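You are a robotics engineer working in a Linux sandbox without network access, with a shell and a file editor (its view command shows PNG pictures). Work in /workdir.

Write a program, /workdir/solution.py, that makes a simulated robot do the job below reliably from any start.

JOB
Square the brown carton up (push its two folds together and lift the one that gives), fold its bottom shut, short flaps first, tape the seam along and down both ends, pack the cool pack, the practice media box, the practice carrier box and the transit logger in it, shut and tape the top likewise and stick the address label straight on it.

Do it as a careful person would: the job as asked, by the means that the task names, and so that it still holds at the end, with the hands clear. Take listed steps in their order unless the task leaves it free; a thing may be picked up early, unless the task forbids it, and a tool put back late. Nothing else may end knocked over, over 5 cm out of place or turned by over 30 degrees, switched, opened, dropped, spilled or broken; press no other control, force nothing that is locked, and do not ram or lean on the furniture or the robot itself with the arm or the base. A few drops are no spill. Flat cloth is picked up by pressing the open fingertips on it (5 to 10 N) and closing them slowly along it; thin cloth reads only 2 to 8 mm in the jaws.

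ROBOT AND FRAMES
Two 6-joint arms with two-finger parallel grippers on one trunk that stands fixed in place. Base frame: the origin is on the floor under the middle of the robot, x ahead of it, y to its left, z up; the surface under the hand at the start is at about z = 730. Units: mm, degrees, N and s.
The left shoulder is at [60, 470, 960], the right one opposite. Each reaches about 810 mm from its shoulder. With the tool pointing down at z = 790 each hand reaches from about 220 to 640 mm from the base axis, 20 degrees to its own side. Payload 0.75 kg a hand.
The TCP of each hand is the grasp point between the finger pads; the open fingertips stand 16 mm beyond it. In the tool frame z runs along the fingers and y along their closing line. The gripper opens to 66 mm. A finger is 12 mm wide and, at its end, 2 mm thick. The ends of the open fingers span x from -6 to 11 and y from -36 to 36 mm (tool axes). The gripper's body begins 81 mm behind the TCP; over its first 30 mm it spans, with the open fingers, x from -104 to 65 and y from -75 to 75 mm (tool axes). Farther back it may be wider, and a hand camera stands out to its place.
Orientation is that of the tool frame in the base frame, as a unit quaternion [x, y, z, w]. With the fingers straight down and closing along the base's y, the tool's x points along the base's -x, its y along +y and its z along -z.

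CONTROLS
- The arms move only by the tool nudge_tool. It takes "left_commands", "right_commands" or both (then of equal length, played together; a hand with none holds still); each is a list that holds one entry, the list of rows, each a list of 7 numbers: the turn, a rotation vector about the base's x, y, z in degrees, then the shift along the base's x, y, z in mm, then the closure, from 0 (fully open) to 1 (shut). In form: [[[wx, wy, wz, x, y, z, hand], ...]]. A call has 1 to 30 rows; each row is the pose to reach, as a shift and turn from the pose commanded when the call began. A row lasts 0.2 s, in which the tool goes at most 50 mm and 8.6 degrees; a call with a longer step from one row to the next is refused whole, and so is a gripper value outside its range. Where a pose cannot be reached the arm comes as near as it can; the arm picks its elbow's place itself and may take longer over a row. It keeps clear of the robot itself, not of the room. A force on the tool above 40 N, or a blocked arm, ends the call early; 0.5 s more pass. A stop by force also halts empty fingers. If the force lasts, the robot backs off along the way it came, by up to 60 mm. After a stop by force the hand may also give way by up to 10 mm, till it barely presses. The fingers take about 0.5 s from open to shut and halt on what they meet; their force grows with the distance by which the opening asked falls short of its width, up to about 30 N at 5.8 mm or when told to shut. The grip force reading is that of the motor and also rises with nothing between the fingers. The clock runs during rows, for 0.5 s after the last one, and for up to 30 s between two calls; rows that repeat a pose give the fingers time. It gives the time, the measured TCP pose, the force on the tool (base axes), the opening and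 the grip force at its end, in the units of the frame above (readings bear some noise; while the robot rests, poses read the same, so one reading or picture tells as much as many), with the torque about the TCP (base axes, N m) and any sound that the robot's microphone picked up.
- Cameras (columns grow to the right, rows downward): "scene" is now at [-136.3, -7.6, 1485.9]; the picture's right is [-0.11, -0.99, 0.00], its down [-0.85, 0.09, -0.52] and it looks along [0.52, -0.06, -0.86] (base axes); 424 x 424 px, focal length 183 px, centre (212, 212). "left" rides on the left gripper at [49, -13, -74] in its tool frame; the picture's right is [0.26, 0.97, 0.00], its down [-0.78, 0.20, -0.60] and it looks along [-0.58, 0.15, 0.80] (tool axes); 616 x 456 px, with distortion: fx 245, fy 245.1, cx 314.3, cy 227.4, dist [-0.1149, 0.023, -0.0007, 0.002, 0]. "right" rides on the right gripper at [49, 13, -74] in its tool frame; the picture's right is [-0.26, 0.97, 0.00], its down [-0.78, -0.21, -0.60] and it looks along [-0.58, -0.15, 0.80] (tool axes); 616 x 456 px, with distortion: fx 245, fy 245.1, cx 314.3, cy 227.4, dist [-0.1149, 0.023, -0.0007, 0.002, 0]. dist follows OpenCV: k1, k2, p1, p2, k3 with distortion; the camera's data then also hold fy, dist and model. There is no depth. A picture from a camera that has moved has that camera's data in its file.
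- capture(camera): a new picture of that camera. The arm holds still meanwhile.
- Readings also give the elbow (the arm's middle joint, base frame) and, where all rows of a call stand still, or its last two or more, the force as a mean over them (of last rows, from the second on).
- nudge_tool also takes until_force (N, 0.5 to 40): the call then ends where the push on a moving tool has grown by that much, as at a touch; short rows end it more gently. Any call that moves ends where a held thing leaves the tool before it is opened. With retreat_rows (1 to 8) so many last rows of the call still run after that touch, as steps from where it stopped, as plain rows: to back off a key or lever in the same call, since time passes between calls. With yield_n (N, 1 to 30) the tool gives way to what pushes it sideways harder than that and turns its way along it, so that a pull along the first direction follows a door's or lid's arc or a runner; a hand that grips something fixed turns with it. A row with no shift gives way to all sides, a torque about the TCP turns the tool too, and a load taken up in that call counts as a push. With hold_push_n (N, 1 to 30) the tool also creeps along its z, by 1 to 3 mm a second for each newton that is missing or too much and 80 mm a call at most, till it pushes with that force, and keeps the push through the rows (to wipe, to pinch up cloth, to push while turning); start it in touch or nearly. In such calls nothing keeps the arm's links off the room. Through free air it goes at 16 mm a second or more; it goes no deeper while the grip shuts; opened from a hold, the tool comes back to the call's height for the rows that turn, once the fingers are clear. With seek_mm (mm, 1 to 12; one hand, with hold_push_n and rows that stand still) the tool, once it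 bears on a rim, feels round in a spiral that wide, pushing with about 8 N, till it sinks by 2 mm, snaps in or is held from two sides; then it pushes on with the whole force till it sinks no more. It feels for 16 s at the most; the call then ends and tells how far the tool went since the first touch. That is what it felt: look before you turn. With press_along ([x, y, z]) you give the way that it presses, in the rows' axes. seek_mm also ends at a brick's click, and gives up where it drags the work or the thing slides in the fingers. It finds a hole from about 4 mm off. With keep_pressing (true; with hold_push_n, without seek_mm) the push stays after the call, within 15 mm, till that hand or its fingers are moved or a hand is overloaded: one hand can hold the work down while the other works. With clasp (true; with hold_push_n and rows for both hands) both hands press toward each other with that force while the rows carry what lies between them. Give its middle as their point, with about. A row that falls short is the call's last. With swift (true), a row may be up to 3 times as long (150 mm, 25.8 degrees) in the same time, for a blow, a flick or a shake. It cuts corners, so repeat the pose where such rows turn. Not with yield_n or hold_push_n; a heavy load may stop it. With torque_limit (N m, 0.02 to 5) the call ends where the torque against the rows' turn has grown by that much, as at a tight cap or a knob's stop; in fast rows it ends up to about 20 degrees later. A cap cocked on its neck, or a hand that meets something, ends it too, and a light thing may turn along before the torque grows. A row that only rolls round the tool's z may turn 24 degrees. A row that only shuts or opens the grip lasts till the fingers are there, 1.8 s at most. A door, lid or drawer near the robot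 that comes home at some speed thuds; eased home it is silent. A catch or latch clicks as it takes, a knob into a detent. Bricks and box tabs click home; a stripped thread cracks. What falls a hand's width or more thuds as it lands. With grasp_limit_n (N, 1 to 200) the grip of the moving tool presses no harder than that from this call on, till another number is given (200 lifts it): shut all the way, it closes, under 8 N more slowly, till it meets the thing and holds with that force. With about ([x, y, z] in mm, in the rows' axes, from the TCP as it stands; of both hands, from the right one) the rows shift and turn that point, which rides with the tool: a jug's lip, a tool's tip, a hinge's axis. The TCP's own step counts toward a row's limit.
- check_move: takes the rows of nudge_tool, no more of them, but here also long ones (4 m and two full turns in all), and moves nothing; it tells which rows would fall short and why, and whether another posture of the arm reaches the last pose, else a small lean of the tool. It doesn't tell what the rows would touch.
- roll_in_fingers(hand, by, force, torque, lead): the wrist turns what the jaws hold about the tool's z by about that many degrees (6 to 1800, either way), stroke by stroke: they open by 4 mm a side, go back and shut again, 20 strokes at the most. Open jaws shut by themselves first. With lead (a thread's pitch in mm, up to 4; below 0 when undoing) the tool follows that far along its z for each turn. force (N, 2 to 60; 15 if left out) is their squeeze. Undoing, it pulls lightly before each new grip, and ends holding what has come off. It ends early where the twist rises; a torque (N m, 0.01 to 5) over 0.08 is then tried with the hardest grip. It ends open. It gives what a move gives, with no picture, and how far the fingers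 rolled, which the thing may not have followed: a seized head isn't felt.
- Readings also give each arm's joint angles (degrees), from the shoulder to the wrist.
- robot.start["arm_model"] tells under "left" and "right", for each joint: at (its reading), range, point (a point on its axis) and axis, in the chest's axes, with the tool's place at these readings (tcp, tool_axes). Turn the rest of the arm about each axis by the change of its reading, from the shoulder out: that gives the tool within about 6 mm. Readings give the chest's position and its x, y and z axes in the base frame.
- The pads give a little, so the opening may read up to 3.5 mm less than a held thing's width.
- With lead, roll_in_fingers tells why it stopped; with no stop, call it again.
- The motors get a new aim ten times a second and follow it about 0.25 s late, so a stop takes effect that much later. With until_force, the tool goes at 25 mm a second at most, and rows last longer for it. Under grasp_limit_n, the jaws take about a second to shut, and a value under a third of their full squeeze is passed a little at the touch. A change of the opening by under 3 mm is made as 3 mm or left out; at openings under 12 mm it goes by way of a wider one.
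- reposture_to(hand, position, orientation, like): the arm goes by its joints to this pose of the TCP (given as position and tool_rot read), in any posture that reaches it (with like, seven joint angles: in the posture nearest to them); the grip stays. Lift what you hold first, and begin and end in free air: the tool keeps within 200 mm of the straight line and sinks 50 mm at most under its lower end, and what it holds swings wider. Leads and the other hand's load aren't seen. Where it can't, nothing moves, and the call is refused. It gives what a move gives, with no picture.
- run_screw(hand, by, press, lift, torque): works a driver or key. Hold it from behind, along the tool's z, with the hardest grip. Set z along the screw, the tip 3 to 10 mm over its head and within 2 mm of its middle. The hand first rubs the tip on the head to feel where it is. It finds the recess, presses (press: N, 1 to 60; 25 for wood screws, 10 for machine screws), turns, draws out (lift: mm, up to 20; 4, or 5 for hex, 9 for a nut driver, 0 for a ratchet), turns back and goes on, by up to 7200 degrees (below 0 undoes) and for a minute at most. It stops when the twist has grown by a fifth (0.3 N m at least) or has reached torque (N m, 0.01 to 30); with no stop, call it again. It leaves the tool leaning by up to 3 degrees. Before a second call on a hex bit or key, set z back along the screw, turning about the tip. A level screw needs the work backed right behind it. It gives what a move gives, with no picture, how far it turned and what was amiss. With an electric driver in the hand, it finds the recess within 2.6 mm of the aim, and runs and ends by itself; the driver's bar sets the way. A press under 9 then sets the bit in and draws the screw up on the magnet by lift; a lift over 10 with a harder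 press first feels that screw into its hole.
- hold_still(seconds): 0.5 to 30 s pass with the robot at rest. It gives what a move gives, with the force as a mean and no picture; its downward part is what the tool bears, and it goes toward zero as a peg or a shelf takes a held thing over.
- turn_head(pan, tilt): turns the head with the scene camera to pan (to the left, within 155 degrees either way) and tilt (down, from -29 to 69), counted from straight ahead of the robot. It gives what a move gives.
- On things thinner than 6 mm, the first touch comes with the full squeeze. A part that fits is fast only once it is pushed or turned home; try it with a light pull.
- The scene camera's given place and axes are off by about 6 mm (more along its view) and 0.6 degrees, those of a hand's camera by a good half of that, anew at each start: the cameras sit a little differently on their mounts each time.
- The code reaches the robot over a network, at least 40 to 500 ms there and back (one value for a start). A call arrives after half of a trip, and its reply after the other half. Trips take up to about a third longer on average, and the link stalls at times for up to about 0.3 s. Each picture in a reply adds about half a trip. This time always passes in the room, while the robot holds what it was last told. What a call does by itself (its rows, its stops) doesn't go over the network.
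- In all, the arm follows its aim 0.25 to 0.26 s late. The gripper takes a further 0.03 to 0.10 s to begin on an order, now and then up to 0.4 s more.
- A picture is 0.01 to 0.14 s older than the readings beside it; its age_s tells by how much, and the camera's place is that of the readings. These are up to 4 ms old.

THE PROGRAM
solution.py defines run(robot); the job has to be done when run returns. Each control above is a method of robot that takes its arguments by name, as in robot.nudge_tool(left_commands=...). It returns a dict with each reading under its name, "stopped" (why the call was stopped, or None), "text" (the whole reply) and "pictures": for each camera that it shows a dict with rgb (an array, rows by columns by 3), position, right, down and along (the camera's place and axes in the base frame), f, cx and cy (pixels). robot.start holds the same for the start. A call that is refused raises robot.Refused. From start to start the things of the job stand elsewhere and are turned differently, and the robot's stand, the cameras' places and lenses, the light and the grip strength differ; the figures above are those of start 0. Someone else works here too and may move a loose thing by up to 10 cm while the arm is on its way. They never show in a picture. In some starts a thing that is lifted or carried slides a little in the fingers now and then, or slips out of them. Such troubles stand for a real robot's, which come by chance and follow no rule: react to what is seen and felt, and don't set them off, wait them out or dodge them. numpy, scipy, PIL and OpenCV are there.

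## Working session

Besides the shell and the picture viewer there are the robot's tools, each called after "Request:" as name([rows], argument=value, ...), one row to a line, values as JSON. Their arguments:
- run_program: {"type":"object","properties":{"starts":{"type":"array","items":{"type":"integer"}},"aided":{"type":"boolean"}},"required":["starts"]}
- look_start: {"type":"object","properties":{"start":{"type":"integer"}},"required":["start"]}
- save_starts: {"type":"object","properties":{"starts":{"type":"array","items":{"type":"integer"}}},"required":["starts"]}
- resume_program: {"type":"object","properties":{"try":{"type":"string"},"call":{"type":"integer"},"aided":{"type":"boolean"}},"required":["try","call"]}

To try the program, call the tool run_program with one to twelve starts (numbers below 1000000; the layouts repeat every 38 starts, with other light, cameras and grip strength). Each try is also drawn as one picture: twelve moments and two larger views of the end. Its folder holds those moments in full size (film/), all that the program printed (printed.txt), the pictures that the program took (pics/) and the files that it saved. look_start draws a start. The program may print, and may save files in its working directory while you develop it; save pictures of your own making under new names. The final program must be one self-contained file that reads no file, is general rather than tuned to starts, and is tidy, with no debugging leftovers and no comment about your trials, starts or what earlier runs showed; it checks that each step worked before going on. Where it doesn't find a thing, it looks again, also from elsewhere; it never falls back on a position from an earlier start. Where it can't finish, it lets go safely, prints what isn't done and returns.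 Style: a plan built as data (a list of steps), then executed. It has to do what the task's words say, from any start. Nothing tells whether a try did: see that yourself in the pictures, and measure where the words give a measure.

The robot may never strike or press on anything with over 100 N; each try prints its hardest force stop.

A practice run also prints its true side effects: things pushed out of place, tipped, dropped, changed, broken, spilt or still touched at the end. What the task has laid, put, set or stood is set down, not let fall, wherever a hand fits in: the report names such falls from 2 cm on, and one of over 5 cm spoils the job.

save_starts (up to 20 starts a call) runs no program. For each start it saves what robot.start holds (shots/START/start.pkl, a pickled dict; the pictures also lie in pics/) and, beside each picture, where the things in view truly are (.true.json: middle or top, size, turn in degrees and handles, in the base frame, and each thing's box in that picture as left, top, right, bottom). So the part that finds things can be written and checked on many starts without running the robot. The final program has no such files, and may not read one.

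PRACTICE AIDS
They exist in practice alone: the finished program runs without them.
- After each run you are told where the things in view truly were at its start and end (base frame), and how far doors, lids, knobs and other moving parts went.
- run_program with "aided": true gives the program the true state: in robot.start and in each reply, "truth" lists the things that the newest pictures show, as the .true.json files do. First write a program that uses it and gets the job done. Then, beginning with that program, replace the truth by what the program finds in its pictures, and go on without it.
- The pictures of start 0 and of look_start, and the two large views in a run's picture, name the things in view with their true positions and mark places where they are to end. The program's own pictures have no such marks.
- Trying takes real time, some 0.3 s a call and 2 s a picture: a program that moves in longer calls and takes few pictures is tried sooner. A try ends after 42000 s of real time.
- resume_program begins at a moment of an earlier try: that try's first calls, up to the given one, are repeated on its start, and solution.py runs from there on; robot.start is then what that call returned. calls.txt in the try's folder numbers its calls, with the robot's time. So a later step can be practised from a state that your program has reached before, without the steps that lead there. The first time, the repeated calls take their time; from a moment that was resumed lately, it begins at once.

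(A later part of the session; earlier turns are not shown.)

```bash
cd /workdir && ls && ls runs | tail -12 && wc -l src/*.py
```

```text
__pycache__
dev
pics
runs
shots
solution.py
src
start0
tmp
092_start8
093_start0
093_start3
093_start4
094_start0
094_start3
095_start0
095_start2
095_start3
095_start6
095_start8
095_start9
  277 src/a_base.py
  138 src/c_cal.py
  156 src/d_rig.py
  296 src/e_see.py
  247 src/f_job.py
  332 src/g_carton.py
  150 src/h_tape.py
  119 src/i_label.py
    9 src/mk.py
   71 src/z_plan.py
 1795 total
```

```bash
cd /workdir && cat src/h_tape.py
```

```text
# ---------------------------------------------------------------- taping

TAPING_SPOT = Place(402, -120, 16)
GUN_GRIP, GUN_ROLLER, GUN_WEIGHT = vec(46, 0, 29), vec(230, -33, 29), vec(125, 10, 29)
GUN_HOLD = rot_y(-4) @ DOWN
GUN_YAWS = 14, 17  # the wrist can follow the whole seam only between these
WALL = HALF_LENGTH + 12  # where the roller's axis is when it touches an end wall


class HeldGun:
    """How the tape gun sits in the right hand, and the poses that bring its roller to the carton."""

    def __init__(self, job):
        self.job, self.arm = job, job.rig.right
        self.slip = (0.0, 0.0)

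    def in_tool(self, points, slip):
        return (points - GUN_GRIP) @ rotation((0, *slip)).T @ GUN_HOLD

    def measure(self):
        """See by the roll's hub how far the gun has turned in the fingers."""
        def model(*slip):
            return [hub._replace(faces=self.in_tool(hub.faces, slip) @ self.arm.now.R.T + self.arm.now.p)]

        hub = GUN.parts[0]
        (pitch, yaw), agreement = fit(model, self.slip, (3, 1), self.job.rig.look(self.arm), pull=2, size=400)
        self.slip = pitch, np.clip(yaw, -1.5, 1.5)
        if agreement < 0.3 or not 15 < self.arm.gap < 27 or abs(pitch) > 12:
            raise Trouble("the tape gun has slipped")

    def at(self, y, z, heading, force=(0, 0)):
        """The roller at y along the seam and z above it, the gun's head turned from straight down toward y."""
        c, s = cos_sin(heading)
        lid = self.job.box.lid
        R = rot_z(np.clip(lid.yaw, *GUN_YAWS) - lid.yaw) @ frame(-X, (0, s, -c)) @ GUN_HOLD
        return {self.arm: lid.pose((0, y, z), R, self.in_tool(GUN_ROLLER, self.slip), (0, *force), SHUT)}

    def roller(self):
        return self.job.box.lid.local(self.arm.now.p + self.arm.now.R @ self.in_tool(GUN_ROLLER, self.slip))

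    def roll(self, *marks):
        """Roll along the top by way of marks (y, heading). The pressure is reckoned anew from the height felt at each."""
        for y, heading in marks:
            _, felt, z = self.roller()
            z = np.clip(z, 6, 20)
            self.job.rig.move(self.at(y, z, heading, (1.5, -9)), speed=5, turn=2)
            if self.roller()[1] < (felt + y) / 2 - 6:
                raise Trouble("the roller is caught")


def take_gun(job):
    rig, arm = job.rig, job.rig.right

    def hand(place, lift=0.0):
        return {arm: place.pose(GUN_GRIP + Z * lift, GUN_HOLD, grip=closure(38))}

    place = job.approach(GUN, *(lambda place, lift=lift: hand(place, lift) for lift in (95, 42, 0)), within=1.5)
    if arm.miss() > 6:
        raise Trouble("the fingers do not get down round the tape gun's handle")
    pose = arm.goal
    rig.move({arm: pose.gripping(SHUT)}, hold=3)
    del job.places[GUN]
    job.held[arm] = GUN, place, pose
    gun = HeldGun(job)
    gun.measure()
    arm.carried = gun.in_tool(np.vstack([corners(*block) for block in GUN.bulk]), gun.slip)
    arm.load = (4.5, gun.in_tool(GUN_WEIGHT, gun.slip))
    rig.move({arm: arm.goal.shifted(Z * 60)}, speed=5)
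    rig.move({arm: arm.goal.shifted(Z * 140)}, speed=12)
    return gun


def put_back(job, arm):
    thing, place, pose = job.held[arm]
    job.travel({arm: pose.shifted(Z * (170 if thing is GUN else 65)).gripping(SHUT)}, speed=16, turn=4)
    set_down(job, arm, pose)
    job.places[thing] = place


def bare_spots(box, views):
    """The spots along the seam and down both ends where the card shows no stronger colour than beside them."""
    scene, left, right = views
    spots = [(scene, y, 0) for y in range(-102, 103, 12)]
    spots += [(view, side * HALF_LENGTH, -depth) for view, side in ((left, 1), (right, -1)) for depth in (12, 22, 32, 40)]

    def saturation(view, xs, y, z):
        pixels = view.project(box.lid.world([(side * x, y, z) for x in xs for side in (1, -1)]))
        return np.median(cv2.remap(colours(view)[1], pixels[None].astype(np.float32), None, cv2.INTER_LINEAR))

    return [(y, z) for view, y, z in spots if saturation(view, (8, 12, 16), y, z) < 1.2 * saturation(view, (33, 38, 43), y, z)]


def tape_seam(job):
    """The left hand holds the flaps shut while the right one runs the gun up one end, along the seam and down the other."""
    rig, (left, right) = job.rig, job.rig.arms

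    def astride(box, z, press=0.0):
        middle = FLAP / 2 * (cos_sin(box.near)[1] - cos_sin(box.far)[1]) * min(z / 50, 1)
        return {left: box.lid.tip((middle, 70, z), rot_z(-8) @ sideways(left, 28), -Z * press)}

    def on_far_flap(z, press=0.0):
        return {left: job.box.lid.tip((60, 92, z), rot_z(-42) @ sideways(left, 68), -Z * press, SHUT)}

    slide_box(job, TAPING_SPOT, 12)
    job.park(right)
    box = job.approach(None, lambda box: astride(box, 95))
    rig.move(astride(box, 62), speed=20)
    rig.settle(left, tries=2)
    rig.move(astride(box, 0, 10), speed=6)
    job.box = box._replace(**dict.fromkeys(FLAPS, 90))
    job.see_box()
    gun = take_gun(job)
    job.travel(gun.at(-145, 55, 3), speed=14, turn=3.5)
    gun.measure()
    job.see_box()

    rig.move(gun.at(-WALL - 16, -52, 3), speed=12, turn=3)
    rig.settle(right, within=3, tries=2)
    rig.move(gun.at(2 - WALL, -52, 3, (8, 0)), speed=3)
    rig.move(gun.at(2 - WALL, -6, 3, (8, 0)), speed=4)
    rig.move(gun.at(-WALL - 3, 10, 3, (3, 1)), gun.at(-WALL, 26, 3), gun.at(-101, 26, 3), speed=5)
    gun.measure()
    rig.move(gun.at(-101, 24, 3), speed=5)
    rig.settle(right, tries=2)
    rig.move(gun.at(-101, 12, 3, (0.5, -8)), speed=3)
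    gun.roll((-100, 3), (-65, 0), (-25, -5))

    rig.move(astride(job.box, 45), speed=6)
    rig.move(on_far_flap(35), speed=15)
    rig.settle(left, tries=2)
    rig.move(on_far_flap(0, 12), speed=5)
    job.see_box()
    gun.roll((-24, -5), (20, -10), (60, -15), (88, -24), (111, -32))
    rig.move(gun.at(118, 20, -36), gun.at(WALL + 10, 18, -46), gun.at(WALL + 10, 0, -56), speed=4, turn=2)
    gun.measure()
    rig.move(gun.at(WALL + 8, -2, -56), speed=4)
    rig.settle(right, tries=2)
    rig.move(gun.at(WALL - 6, -2, -56, (-7, 0)), speed=3)
    for z in (-20, -40, -62):
        rig.move(gun.at(WALL - 6, z, -56, (-7, -1)), speed=4)
    for heading, out in ((-41, -6), (-34, -5), (-27, -2)):
        rig.move(gun.at(WALL + out, -62, heading, (-7, 0)), speed=3, turn=2)
    rig.move(gun.at(WALL + 14, -55, -38), gun.at(WALL + 14, 45, -38), gun.at(0, 70, -10), gun.at(-145, 60, 3), speed=14, turn=3)
    rig.move(on_far_flap(50), speed=8)
    put_back(job, right)
    views = inspect(job)
    if bare_spots(job.box, views):
        raise Trouble("the tape has gaps")
```

```bash
cd /workdir && cat src/a_base.py src/d_rig.py
```

```text
"""Erect, fill, tape and label a carton with a two-armed robot. Units: mm, degrees, N."""
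import itertools
from collections import namedtuple

import cv2
import numpy as np
from scipy.optimize import least_squares
from scipy.spatial.transform import Rotation


class Trouble(Exception):
    """A step did not turn out as it should."""


# ---------------------------------------------------------------- geometry

X, Y, Z = np.eye(3)
ZERO = np.zeros(3)
TABLE = 730.0
FINGER = 16.0
OPEN, SHUT = 0.0, 1.0


def vec(*values):
    return np.array(values, float)


def norm(v):
    return float(np.linalg.norm(v))


def unit(v):
    return np.asarray(v, float) / max(norm(v), 1e-9)


def cos_sin(angle):
    return np.cos(np.radians(angle)), np.sin(np.radians(angle))


def bearing(y, x):
    return np.degrees(np.arctan2(y, x))


def rot_x(angle):
    c, s = cos_sin(angle)
    return np.array([[1, 0, 0], [0, c, -s], [0, s, c]])


def rot_y(angle):
    c, s = cos_sin(angle)
    return np.array([[c, 0, s], [0, 1, 0], [-s, 0, c]])


def rot_z(angle):
    c, s = cos_sin(angle)
    return np.array([[c, -s, 0], [s, c, 0], [0, 0, 1]])


def rotation(turn):
    return cv2.Rodrigues(np.radians(np.asarray(turn, float)))[0]


def turn_of(R):
    return np.degrees(Rotation.from_matrix(R).as_rotvec())


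def frame(z, x):
    """Axes with the given z and an x as near as can be to the given one."""
    z = unit(z)
    y = unit(np.cross(z, x))
    return np.column_stack([np.cross(y, z), y, z])


def corners(low, high):
    return np.array(list(itertools.product(*zip(low, high))), float)


def skin(low, high, pitch=18):
    """Points spread over the surface of an axis-aligned block."""
    axes = [np.linspace(a, b, int(abs(b - a) / pitch) + 2) for a, b in zip(low, high)]
    points = np.array(list(itertools.product(*axes)))
    return points[(np.isclose(points, low) | np.isclose(points, high)).any(1)]


class Place(namedtuple("Place", "x y yaw z", defaults=(0.0,))):
    """A level frame, z above the table."""

    @property
    def R(self):
        return rot_z(self.yaw)

    def world(self, points):
        return np.asarray(points, float) @ self.R.T + (self.x, self.y, TABLE + self.z)

    def local(self, points):
        return (points - self.world(ZERO)) @ self.R

    def tip(self, point, R, force=ZERO, grip=OPEN, finger=0):
        """The pose with the fingertips (or one finger's, -1 or 1) at a point, all given in this frame."""
        return self.pose(point, R, vec(0, 34 * finger, FINGER), force, grip)

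    def pose(self, point, R, lever=ZERO, force=ZERO, grip=None):
        """The pose that brings the lever's end, which rides with the tool, to a point and pushes there."""
        return Pose(self.world(point - R @ lever), self.R @ R, grip, self.R @ force, lever)

    def toward(self, other, share):
        return Place(*(a + (b - a) * share for a, b in zip(self, other)))

    def distance(self, other, radius=100.0):
        return np.hypot(self.x - other.x, self.y - other.y) + radius * np.radians(abs(self.yaw - other.yaw))


class Block(namedtuple("Block", "place low high")):
    """An obstacle, given by two corners in a frame on the table."""

    def gap(self, points):
        local = self.place.local(points)
        outside = np.maximum(vec(*self.low) - local, local - self.high)
        return (np.linalg.norm(np.maximum(outside, 0), axis=1) + np.minimum(outside.max(1), 0)).min()


class Pose(namedtuple("Pose", "p R grip force lever", defaults=(None, ZERO, ZERO))):
    """A pose of the TCP, the closure, and the force that the tool is to exert at a point in tool axes."""

    @property
    def tip(self):
        return self.p + self.R[:, 2] * FINGER

    def shifted(self, shift):
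        return Pose(self.p + shift, self.R, self.grip, ZERO, self.lever)

    def gripping(self, grip):
        return self._replace(grip=grip)


DOWN = frame(-Z, -X)


def sideways(arm, lean):
    """A hand that leans toward its own side, with its closing line along x."""
    return rot_x(-arm.side * lean) @ rot_z(90 * arm.side) @ DOWN


def closure(opening):
    return max(0.0, 1 - opening / 66)


# ---------------------------------------------------------------- one arm

UPPER_ARM, FOREARM, HAND, ELBOW_KINK = 305.9, 300.0, 199.7, 11.25
JOINT_RANGE = np.array([[-175, 175], [-104, 70], [ELBOW_KINK + 5, 178], [-175, 175], [-105, 126], [-175, 175]])
JOINT_STIFFNESS = vec(70, 170, 190, 65, 90, 30)  # N m per radian
JOINT_FRICTION = vec(0.15, 0.72, 0.42, 0.33, 0.33, 0.25)  # degrees by which a moving joint trails
JOINT_SAG = vec(0, 0.13, 0.11, 0.5, 0.5, 1.3)  # degrees per N m of the arm's own weight
HAND_BODY = np.vstack([skin((-32, -75, -110), (32, 75, -81)), skin((-104, -22, -130), (-32, 22, -85)),
                       skin((32, -31, -100), (65, 31, -70)), skin((-35, -35, -235), (35, 35, -110), 40)])


def hand_points(grip):
    """Points on the hand's surface, in tool axes."""
    half = 33 * (1 - grip)
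    sections = [(FINGER, -6, 11, 2.5), (-2, -12, 15, 8), (-20, -17, 20, 14), (-38, -23, 24, 19), (-58, -28, 28, 26)]
    fingers = [(x, side * (half + y), z) for z, back, front, thick in sections
               for x in (back, 2, front) for y in (0, thick) for side in (1, -1)]
    return np.vstack([fingers, HAND_BODY])


class Arm:
    """Kinematics, calibration and servo model of one arm. Its joint angles and poses are the true ones."""

    def __init__(self, name):
        self.name = name
        self.side = 1 if name == "left" else -1
        self.shoulder = self.given_shoulder = vec(60, 470 * self.side, 960)
        self.tilt = np.eye(3)
        self.encoder_error = np.zeros(6)
        self.slack = np.zeros(6)
        self.bias = np.zeros(6)
        self.load = (0.0, ZERO)
        self.carried = np.zeros((0, 3))
        self.q = self.now = self.gap = self.wrench = None  # as measured
        self.goal = self.goal_q = None  # as wanted
        self.drive = self.aim = None  # as told to the motors, without and with the allowance for friction
        self.doubt = 1.0  # how far the aim is in doubt, from 0 to 1

    def chain(self, q):
        """The TCP's position and axes, and each joint's axis and a point on it."""
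        s = -self.side
        waist = self.tilt @ rot_z(s * q[0])
        forearm = waist @ rot_y(q[1] + q[2])
        rolled = forearm @ rot_z(s * q[3])
        R = rolled @ rot_y(q[4]) @ rot_z(s * q[5])
        elbow = self.shoulder + (waist @ rot_y(q[1] + ELBOW_KINK))[:, 2] * UPPER_ARM
        wrist = elbow + forearm[:, 2] * FOREARM
        axes = np.array([s * Z, waist[:, 1], waist[:, 1], s * forearm[:, 2], rolled[:, 1], s * R[:, 2]])
        return wrist + R[:, 2] * HAND, R, axes, np.array([self.shoulder, self.shoulder, elbow, elbow, wrist, wrist])

    def pose(self, q, grip=None):
        return Pose(*self.chain(q)[:2], grip)

    def joints(self, pose, near=None):
        """Joint angles for a pose: the wrist bent its usual way, or whichever way lies nearer to near."""
        s = -self.side
        wrist = (pose.p - pose.R[:, 2] * HAND - self.shoulder) @ self.tilt
        waist = bearing(wrist[1], wrist[0])
        cosine = (wrist @ wrist - UPPER_ARM ** 2 - FOREARM ** 2) / (2 * UPPER_ARM * FOREARM)
        elbow = np.degrees(np.arccos(np.clip(cosine, -1, 0.985)))
        c, n = cos_sin(elbow)
        lean = bearing(np.hypot(*wrist[:2]), wrist[2]) - bearing(FOREARM * n, UPPER_ARM + FOREARM * c)
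        M = (self.tilt @ rot_z(waist) @ rot_y(lean + elbow)).T @ pose.R
        bend = np.degrees(np.arccos(np.clip(M[2, 2], -1, 1)))
        ways = [vec(s * waist, lean - ELBOW_KINK, elbow + ELBOW_KINK, s * bearing(w * M[1, 2], w * M[0, 2]),
                    w * bend, s * bearing(w * M[2, 1], -w * M[2, 0])) for w in (1, -1)]
        return ways[0] if near is None else min(ways, key=lambda q: abs(q - near).sum())

    def margin(self, q):
        """Degrees to the nearest joint limit, or to a stretched arm."""
        read = q - self.encoder_error
        return min((read - JOINT_RANGE[:, 0]).min(), (JOINT_RANGE[:, 1] - read).min(), q[2] - ELBOW_KINK - 16)

    def give(self, q, force=ZERO, lever=ZERO):
        """How far the motors' aims must lie beyond q to bear the arm and its load and to exert the force."""
        p, R, axes, pivots = self.chain(q)
        shoulder, elbow, wrist = pivots[::2]

        def torque(point, push):
            return (np.cross(point - pivots, push) * axes).sum(1) / 1000

        masses = ((1, 0.79, shoulder + 0.74 * (elbow - shoulder)), (3, 0.73, elbow + 0.62 * (wrist - elbow)),
                  (5, 0.91, wrist + R @ vec(-16, 0, 93)))
        weight = sum(torque(point, Z * 9.81 * mass) * (np.arange(6) <= joint) for joint, mass, point in masses)
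        effort = torque(p + R @ lever, force) + torque(p + R @ self.load[1], Z * self.load[0])
        return JOINT_SAG * weight + np.degrees(effort / JOINT_STIFFNESS)

    def mounted(self, p, R):
        """A pose as the robot gives it, moved along with the error of the arm's mount."""
        return Pose(self.shoulder + self.tilt @ (p - self.given_shoulder), self.tilt @ R)

    def read(self, reply):
        pose = self.mounted(reply[self.name + "_position"], Rotation.from_quat(reply[self.name + "_tool_rot"]).as_matrix())
        self.q = self.joints(pose, np.delete(vec(*reply[self.name + "_joint angles"]), 2)) + self.encoder_error
        self.gap = reply[self.name + "_finger_gap"]
        self.now = self.pose(self.q, closure(self.gap))
        self.wrench = vec(*reply[self.name + "_ft_force"], *reply[self.name + "_moment"])

    def find_aim(self):
        """Work out the motors' present aims from the torque that they make."""
        p, _, axes, pivots = self.chain(self.q - self.encoder_error)
        torque = ((np.cross(p - pivots, self.wrench[:3]) / 1000 + self.wrench[3:]) * axes).sum(1)
        unloaded = self.give(self.q, -Z * self.load[0], self.load[1])
        self.aim = self.q - self.encoder_error + unloaded - np.degrees(torque / JOINT_STIFFNESS)
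        self.doubt = 0.9

    def refine_aim(self):
        """After a long move through free air, what the arm has missed tells where its aim truly is."""
        self.aim = self.aim + self.doubt * np.clip(self.q - self.goal_q - self.bias, -2, 2)
        self.doubt = max(self.doubt / (1 + self.doubt), 0.1)

    def start_afresh(self, grip):
        self.goal, self.goal_q = self.now.gripping(grip), self.q
        self.drive = self.q - self.encoder_error + self.give(self.q)

    def command(self, q, pose):
        """The motors' aims and the closure that bring the arm to q and have it do what the pose says."""
        drive = q - self.encoder_error + self.give(q, pose.force, pose.lever)
        self.slack = np.clip(self.slack + (drive - self.drive) / 0.15, -1, 1)
        self.drive, self.goal, self.goal_q = drive, pose, q
        return np.clip(drive + self.slack * JOINT_FRICTION + self.bias, *JOINT_RANGE.T), pose.grip

    def miss(self):
        """How far the fingertips and the carried thing are from where they should be."""
        points = np.vstack([corners((0, -35, FINGER), (0, 35, FINGER)), self.carried])
        return np.linalg.norm(points @ (self.now.R - self.goal.R).T + self.now.p - self.goal.p, axis=1).max()

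    def surface(self, pose):
        """Points on the hand and on what it carries."""
        return np.vstack([hand_points(pose.grip or OPEN), self.carried]) @ pose.R.T + pose.p


# ---------------------------------------------------------------- the robot

ROOM = Place(0, 0, 0)
TABLE_TOP = Block(ROOM, (0, -999, -99), (999, 999, 0))
STAND_PLATE = Block(ROOM, (-999, -595, 30), (180, 595, 103))


class Rig:
    """Moves the arms and takes pictures. A station is a dict that gives a Pose for each arm that is to move."""

    def __init__(self, robot):
        self.robot = robot
        self.left, self.right = self.arms = Arm("left"), Arm("right")
        self.cameras = {arm: Camera(arm.name, arm) for arm in self.arms}
        self.cameras["scene"] = Camera("scene")
        self.heard = ""
        self.reply = None
        self.read(robot.start)
        for arm in self.arms:
            arm.find_aim()
            arm.start_afresh(OPEN)

    def read(self, reply):
        self.reply = reply
        self.heard += "".join(f" {value}" for key, value in reply.items() if "sound" in key or "heard" in key)
        for arm in self.arms:
            arm.read(reply)

    def look(self, *cameras):
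        cameras = [self.cameras[key] for key in cameras]
        return [View(camera, self.robot.capture(camera=camera.name)["pictures"][camera.name]) for camera in cameras]

    def play(self, track, **options):
        """Send a track (for each row, each arm's aim and closure) to the robot."""
        while track:
            origin = {arm: arm.pose(arm.aim) for arm in track[0]}
            last, rows, sent = dict(origin), {arm: [] for arm in origin}, []
            while track and len(sent) < 30:
                poses = {arm: arm.pose(*order) for arm, order in track[0].items()}
                if any(norm(pose.p - last[arm].p) > 49 or norm(turn_of(pose.R @ last[arm].R.T)) > 8.4
                       for arm, pose in poses.items()):
                    track.insert(0, {arm: ((arm.aim + aim) / 2, grip) for arm, (aim, grip) in track[0].items()})
                    continue
                for arm, pose in poses.items():
                    row = (*turn_of(pose.R @ origin[arm].R.T), *(pose.p - origin[arm].p), pose.grip)
                    rows[arm].append([float(value) for value in row])
                    arm.aim = track[0][arm][0]
                last = poses
                sent.append(track.pop(0))
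            self.read(self.robot.nudge_tool(**{arm.name + "_commands": [rows[arm]] for arm in rows}, **options))
            stopped = self.reply["stopped"] or ""
            if stopped or "short by" in self.reply["text"]:
                for arm in self.arms:
                    arm.find_aim()
                if "left the tool" in stopped and not any(len(arm.carried) and arm.name in stopped for arm in self.arms):
                    done = np.argmin([sum(norm(aim - arm.aim) for arm, (aim, _) in row.items()) for row in sent])
                    track = sent[done:] + track
                    continue
                if stopped or track or max(norm(arm.pose(arm.aim).p - last[arm].p) for arm in rows) > 15:
                    for arm in self.arms:
                        arm.start_afresh(arm.goal.grip)
                    raise Trouble(stopped.split(";")[0].split(" (the")[0] or "a pose was out of reach")

    def move(self, *stations, speed=30.0, turn=6.0, hold=0, **options):
        """Go through the stations on straight lines, at speed mm and turn degrees a row at the most."""
        arms = [arm for arm in self.arms if any(arm in station for station in stations)]
        track = []
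        for station in stations:
            legs = {arm: (arm.goal, station.get(arm, arm.goal)) for arm in arms}
            turns = {arm: turn_of(b.R @ a.R.T) for arm, (a, b) in legs.items()}
            rows = max(max(norm(b.p - a.p + 1.2 * (b.force - a.force)) / speed, norm(turns[arm]) / turn)
                       for arm, (a, b) in legs.items())
            for share in np.linspace(0, 1, int(rows + 0.999) + 1 + (rows < 0.001))[1:]:
                track.append({})
                for arm, (a, b) in legs.items():
                    pose = Pose(a.p + (b.p - a.p) * share, rotation(turns[arm] * share) @ a.R,
                                a.grip if b.grip is None else b.grip, a.force + (b.force - a.force) * share,
                                b.lever if b.force.any() else a.lever)
                    track[-1][arm] = arm.command(arm.joints(pose, arm.goal_q), pose)
        self.play(track + track[-1:] * hold, **options)

    def settle(self, *arms, within=2.0, tries=3):
        """Take up what the soft joints have left of the last move. For hands in free air only."""
        for _ in range(tries):
            row = {}
            for arm in arms:
                if arm.miss() > within:
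                    miss = np.clip(arm.goal_q - arm.q, -2, 2)
                    miss *= abs(miss) > 0.07
                    arm.bias = np.clip(arm.bias + miss, -2, 2)
                    arm.slack = np.where(miss * arm.slack < 0, 0.6 * np.sign(miss), arm.slack)
                    row[arm] = arm.command(arm.goal_q, arm.goal)
            if not row:
                return
            self.play([row])

    def bear_down(self, arm):
        """Press harder till the hand is as low as it should be. Gives what it still lacks."""
        for _ in range(3):
            lack = arm.now.p[2] - arm.goal.p[2]
            if lack > 3.5:
                self.move({arm: arm.goal._replace(force=arm.goal.force - Z * min(0.5 * lack, 2.5))})
        return arm.now.p[2] - arm.goal.p[2]

    def route(self, arm, end, obstacles):
        """A way through joint space to end that keeps the hand off the obstacles and off the other hand."""
        other = self.arms[arm is self.left]
        other_hand = other.surface(other.goal)[::5]

        def clearance(q):
            points = arm.surface(arm.pose(q))
            between = np.linalg.norm(points[::5, None] - other_hand, axis=2).min() - 45
            gaps = between, STAND_PLATE.gap(points) - 25, *(block.gap(points) for block in [TABLE_TOP, *obstacles])
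            return np.minimum(gaps, 30)

        def raised(q, by):
            return q - vec(0, by, 0, 0, 0, 0)

        def worst(way):
            return min((clearance(q) - enough).min()
                       for a, b in zip(way, way[1:]) for q in np.linspace(a, b, int(abs(a - b).max() / 7) + 3))

        start = arm.goal_q
        enough = np.minimum(clearance(start), clearance(end)) - 3
        rated = []
        for first, last in ((0, 0), (0, 12), (12, 0), (12, 12), (0, 25), (25, 0), (25, 25), (40, 40)):
            way = [start, raised(start, first), raised(end, last), end]
            rated.append((worst(way), way))
            if rated[-1][0] >= 0:
                break
        return max(rated, key=lambda entry: entry[0])[1]

    def travel(self, station, obstacles, speed=42.0, turn=7.5):
        """Go to a station through joint space, round the obstacles."""
        ways = {}
        for arm, pose in station.items():
            way = self.route(arm, arm.joints(pose), obstacles)
            way = np.vstack([np.linspace(a, b, 25) for a, b in zip(way, way[1:])])
            poses = [arm.pose(q) for q in way]
            steps = [max(norm(a.p - b.p) / speed, norm(turn_of(a.R @ b.R.T)) / turn, abs(change).max() / 10, 1e-6)
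                     for a, b, change in zip(poses, poses[1:], np.diff(way, axis=0))]
            ways[arm] = way, np.cumsum([0, *steps])
            arm.bias = arm.bias * 0.5
        rows = int(max(marks[-1] for _, marks in ways.values())) + 2
        pace = np.cumsum([min(1, 0.35 * min(row + 1, rows + 1 - row)) for row in range(rows + 1)])
        track = [{} for _ in pace]
        for arm, (way, marks) in ways.items():
            grip = arm.goal.grip if station[arm].grip is None else station[arm].grip
            for row, share in zip(track, pace / pace[-1]):
                q = vec(*(np.interp(share * marks[-1], marks, joint) for joint in way.T))
                row[arm] = arm.command(q, arm.pose(q, grip))
        self.play(track)
        for arm in station:
            arm.refine_aim()
```

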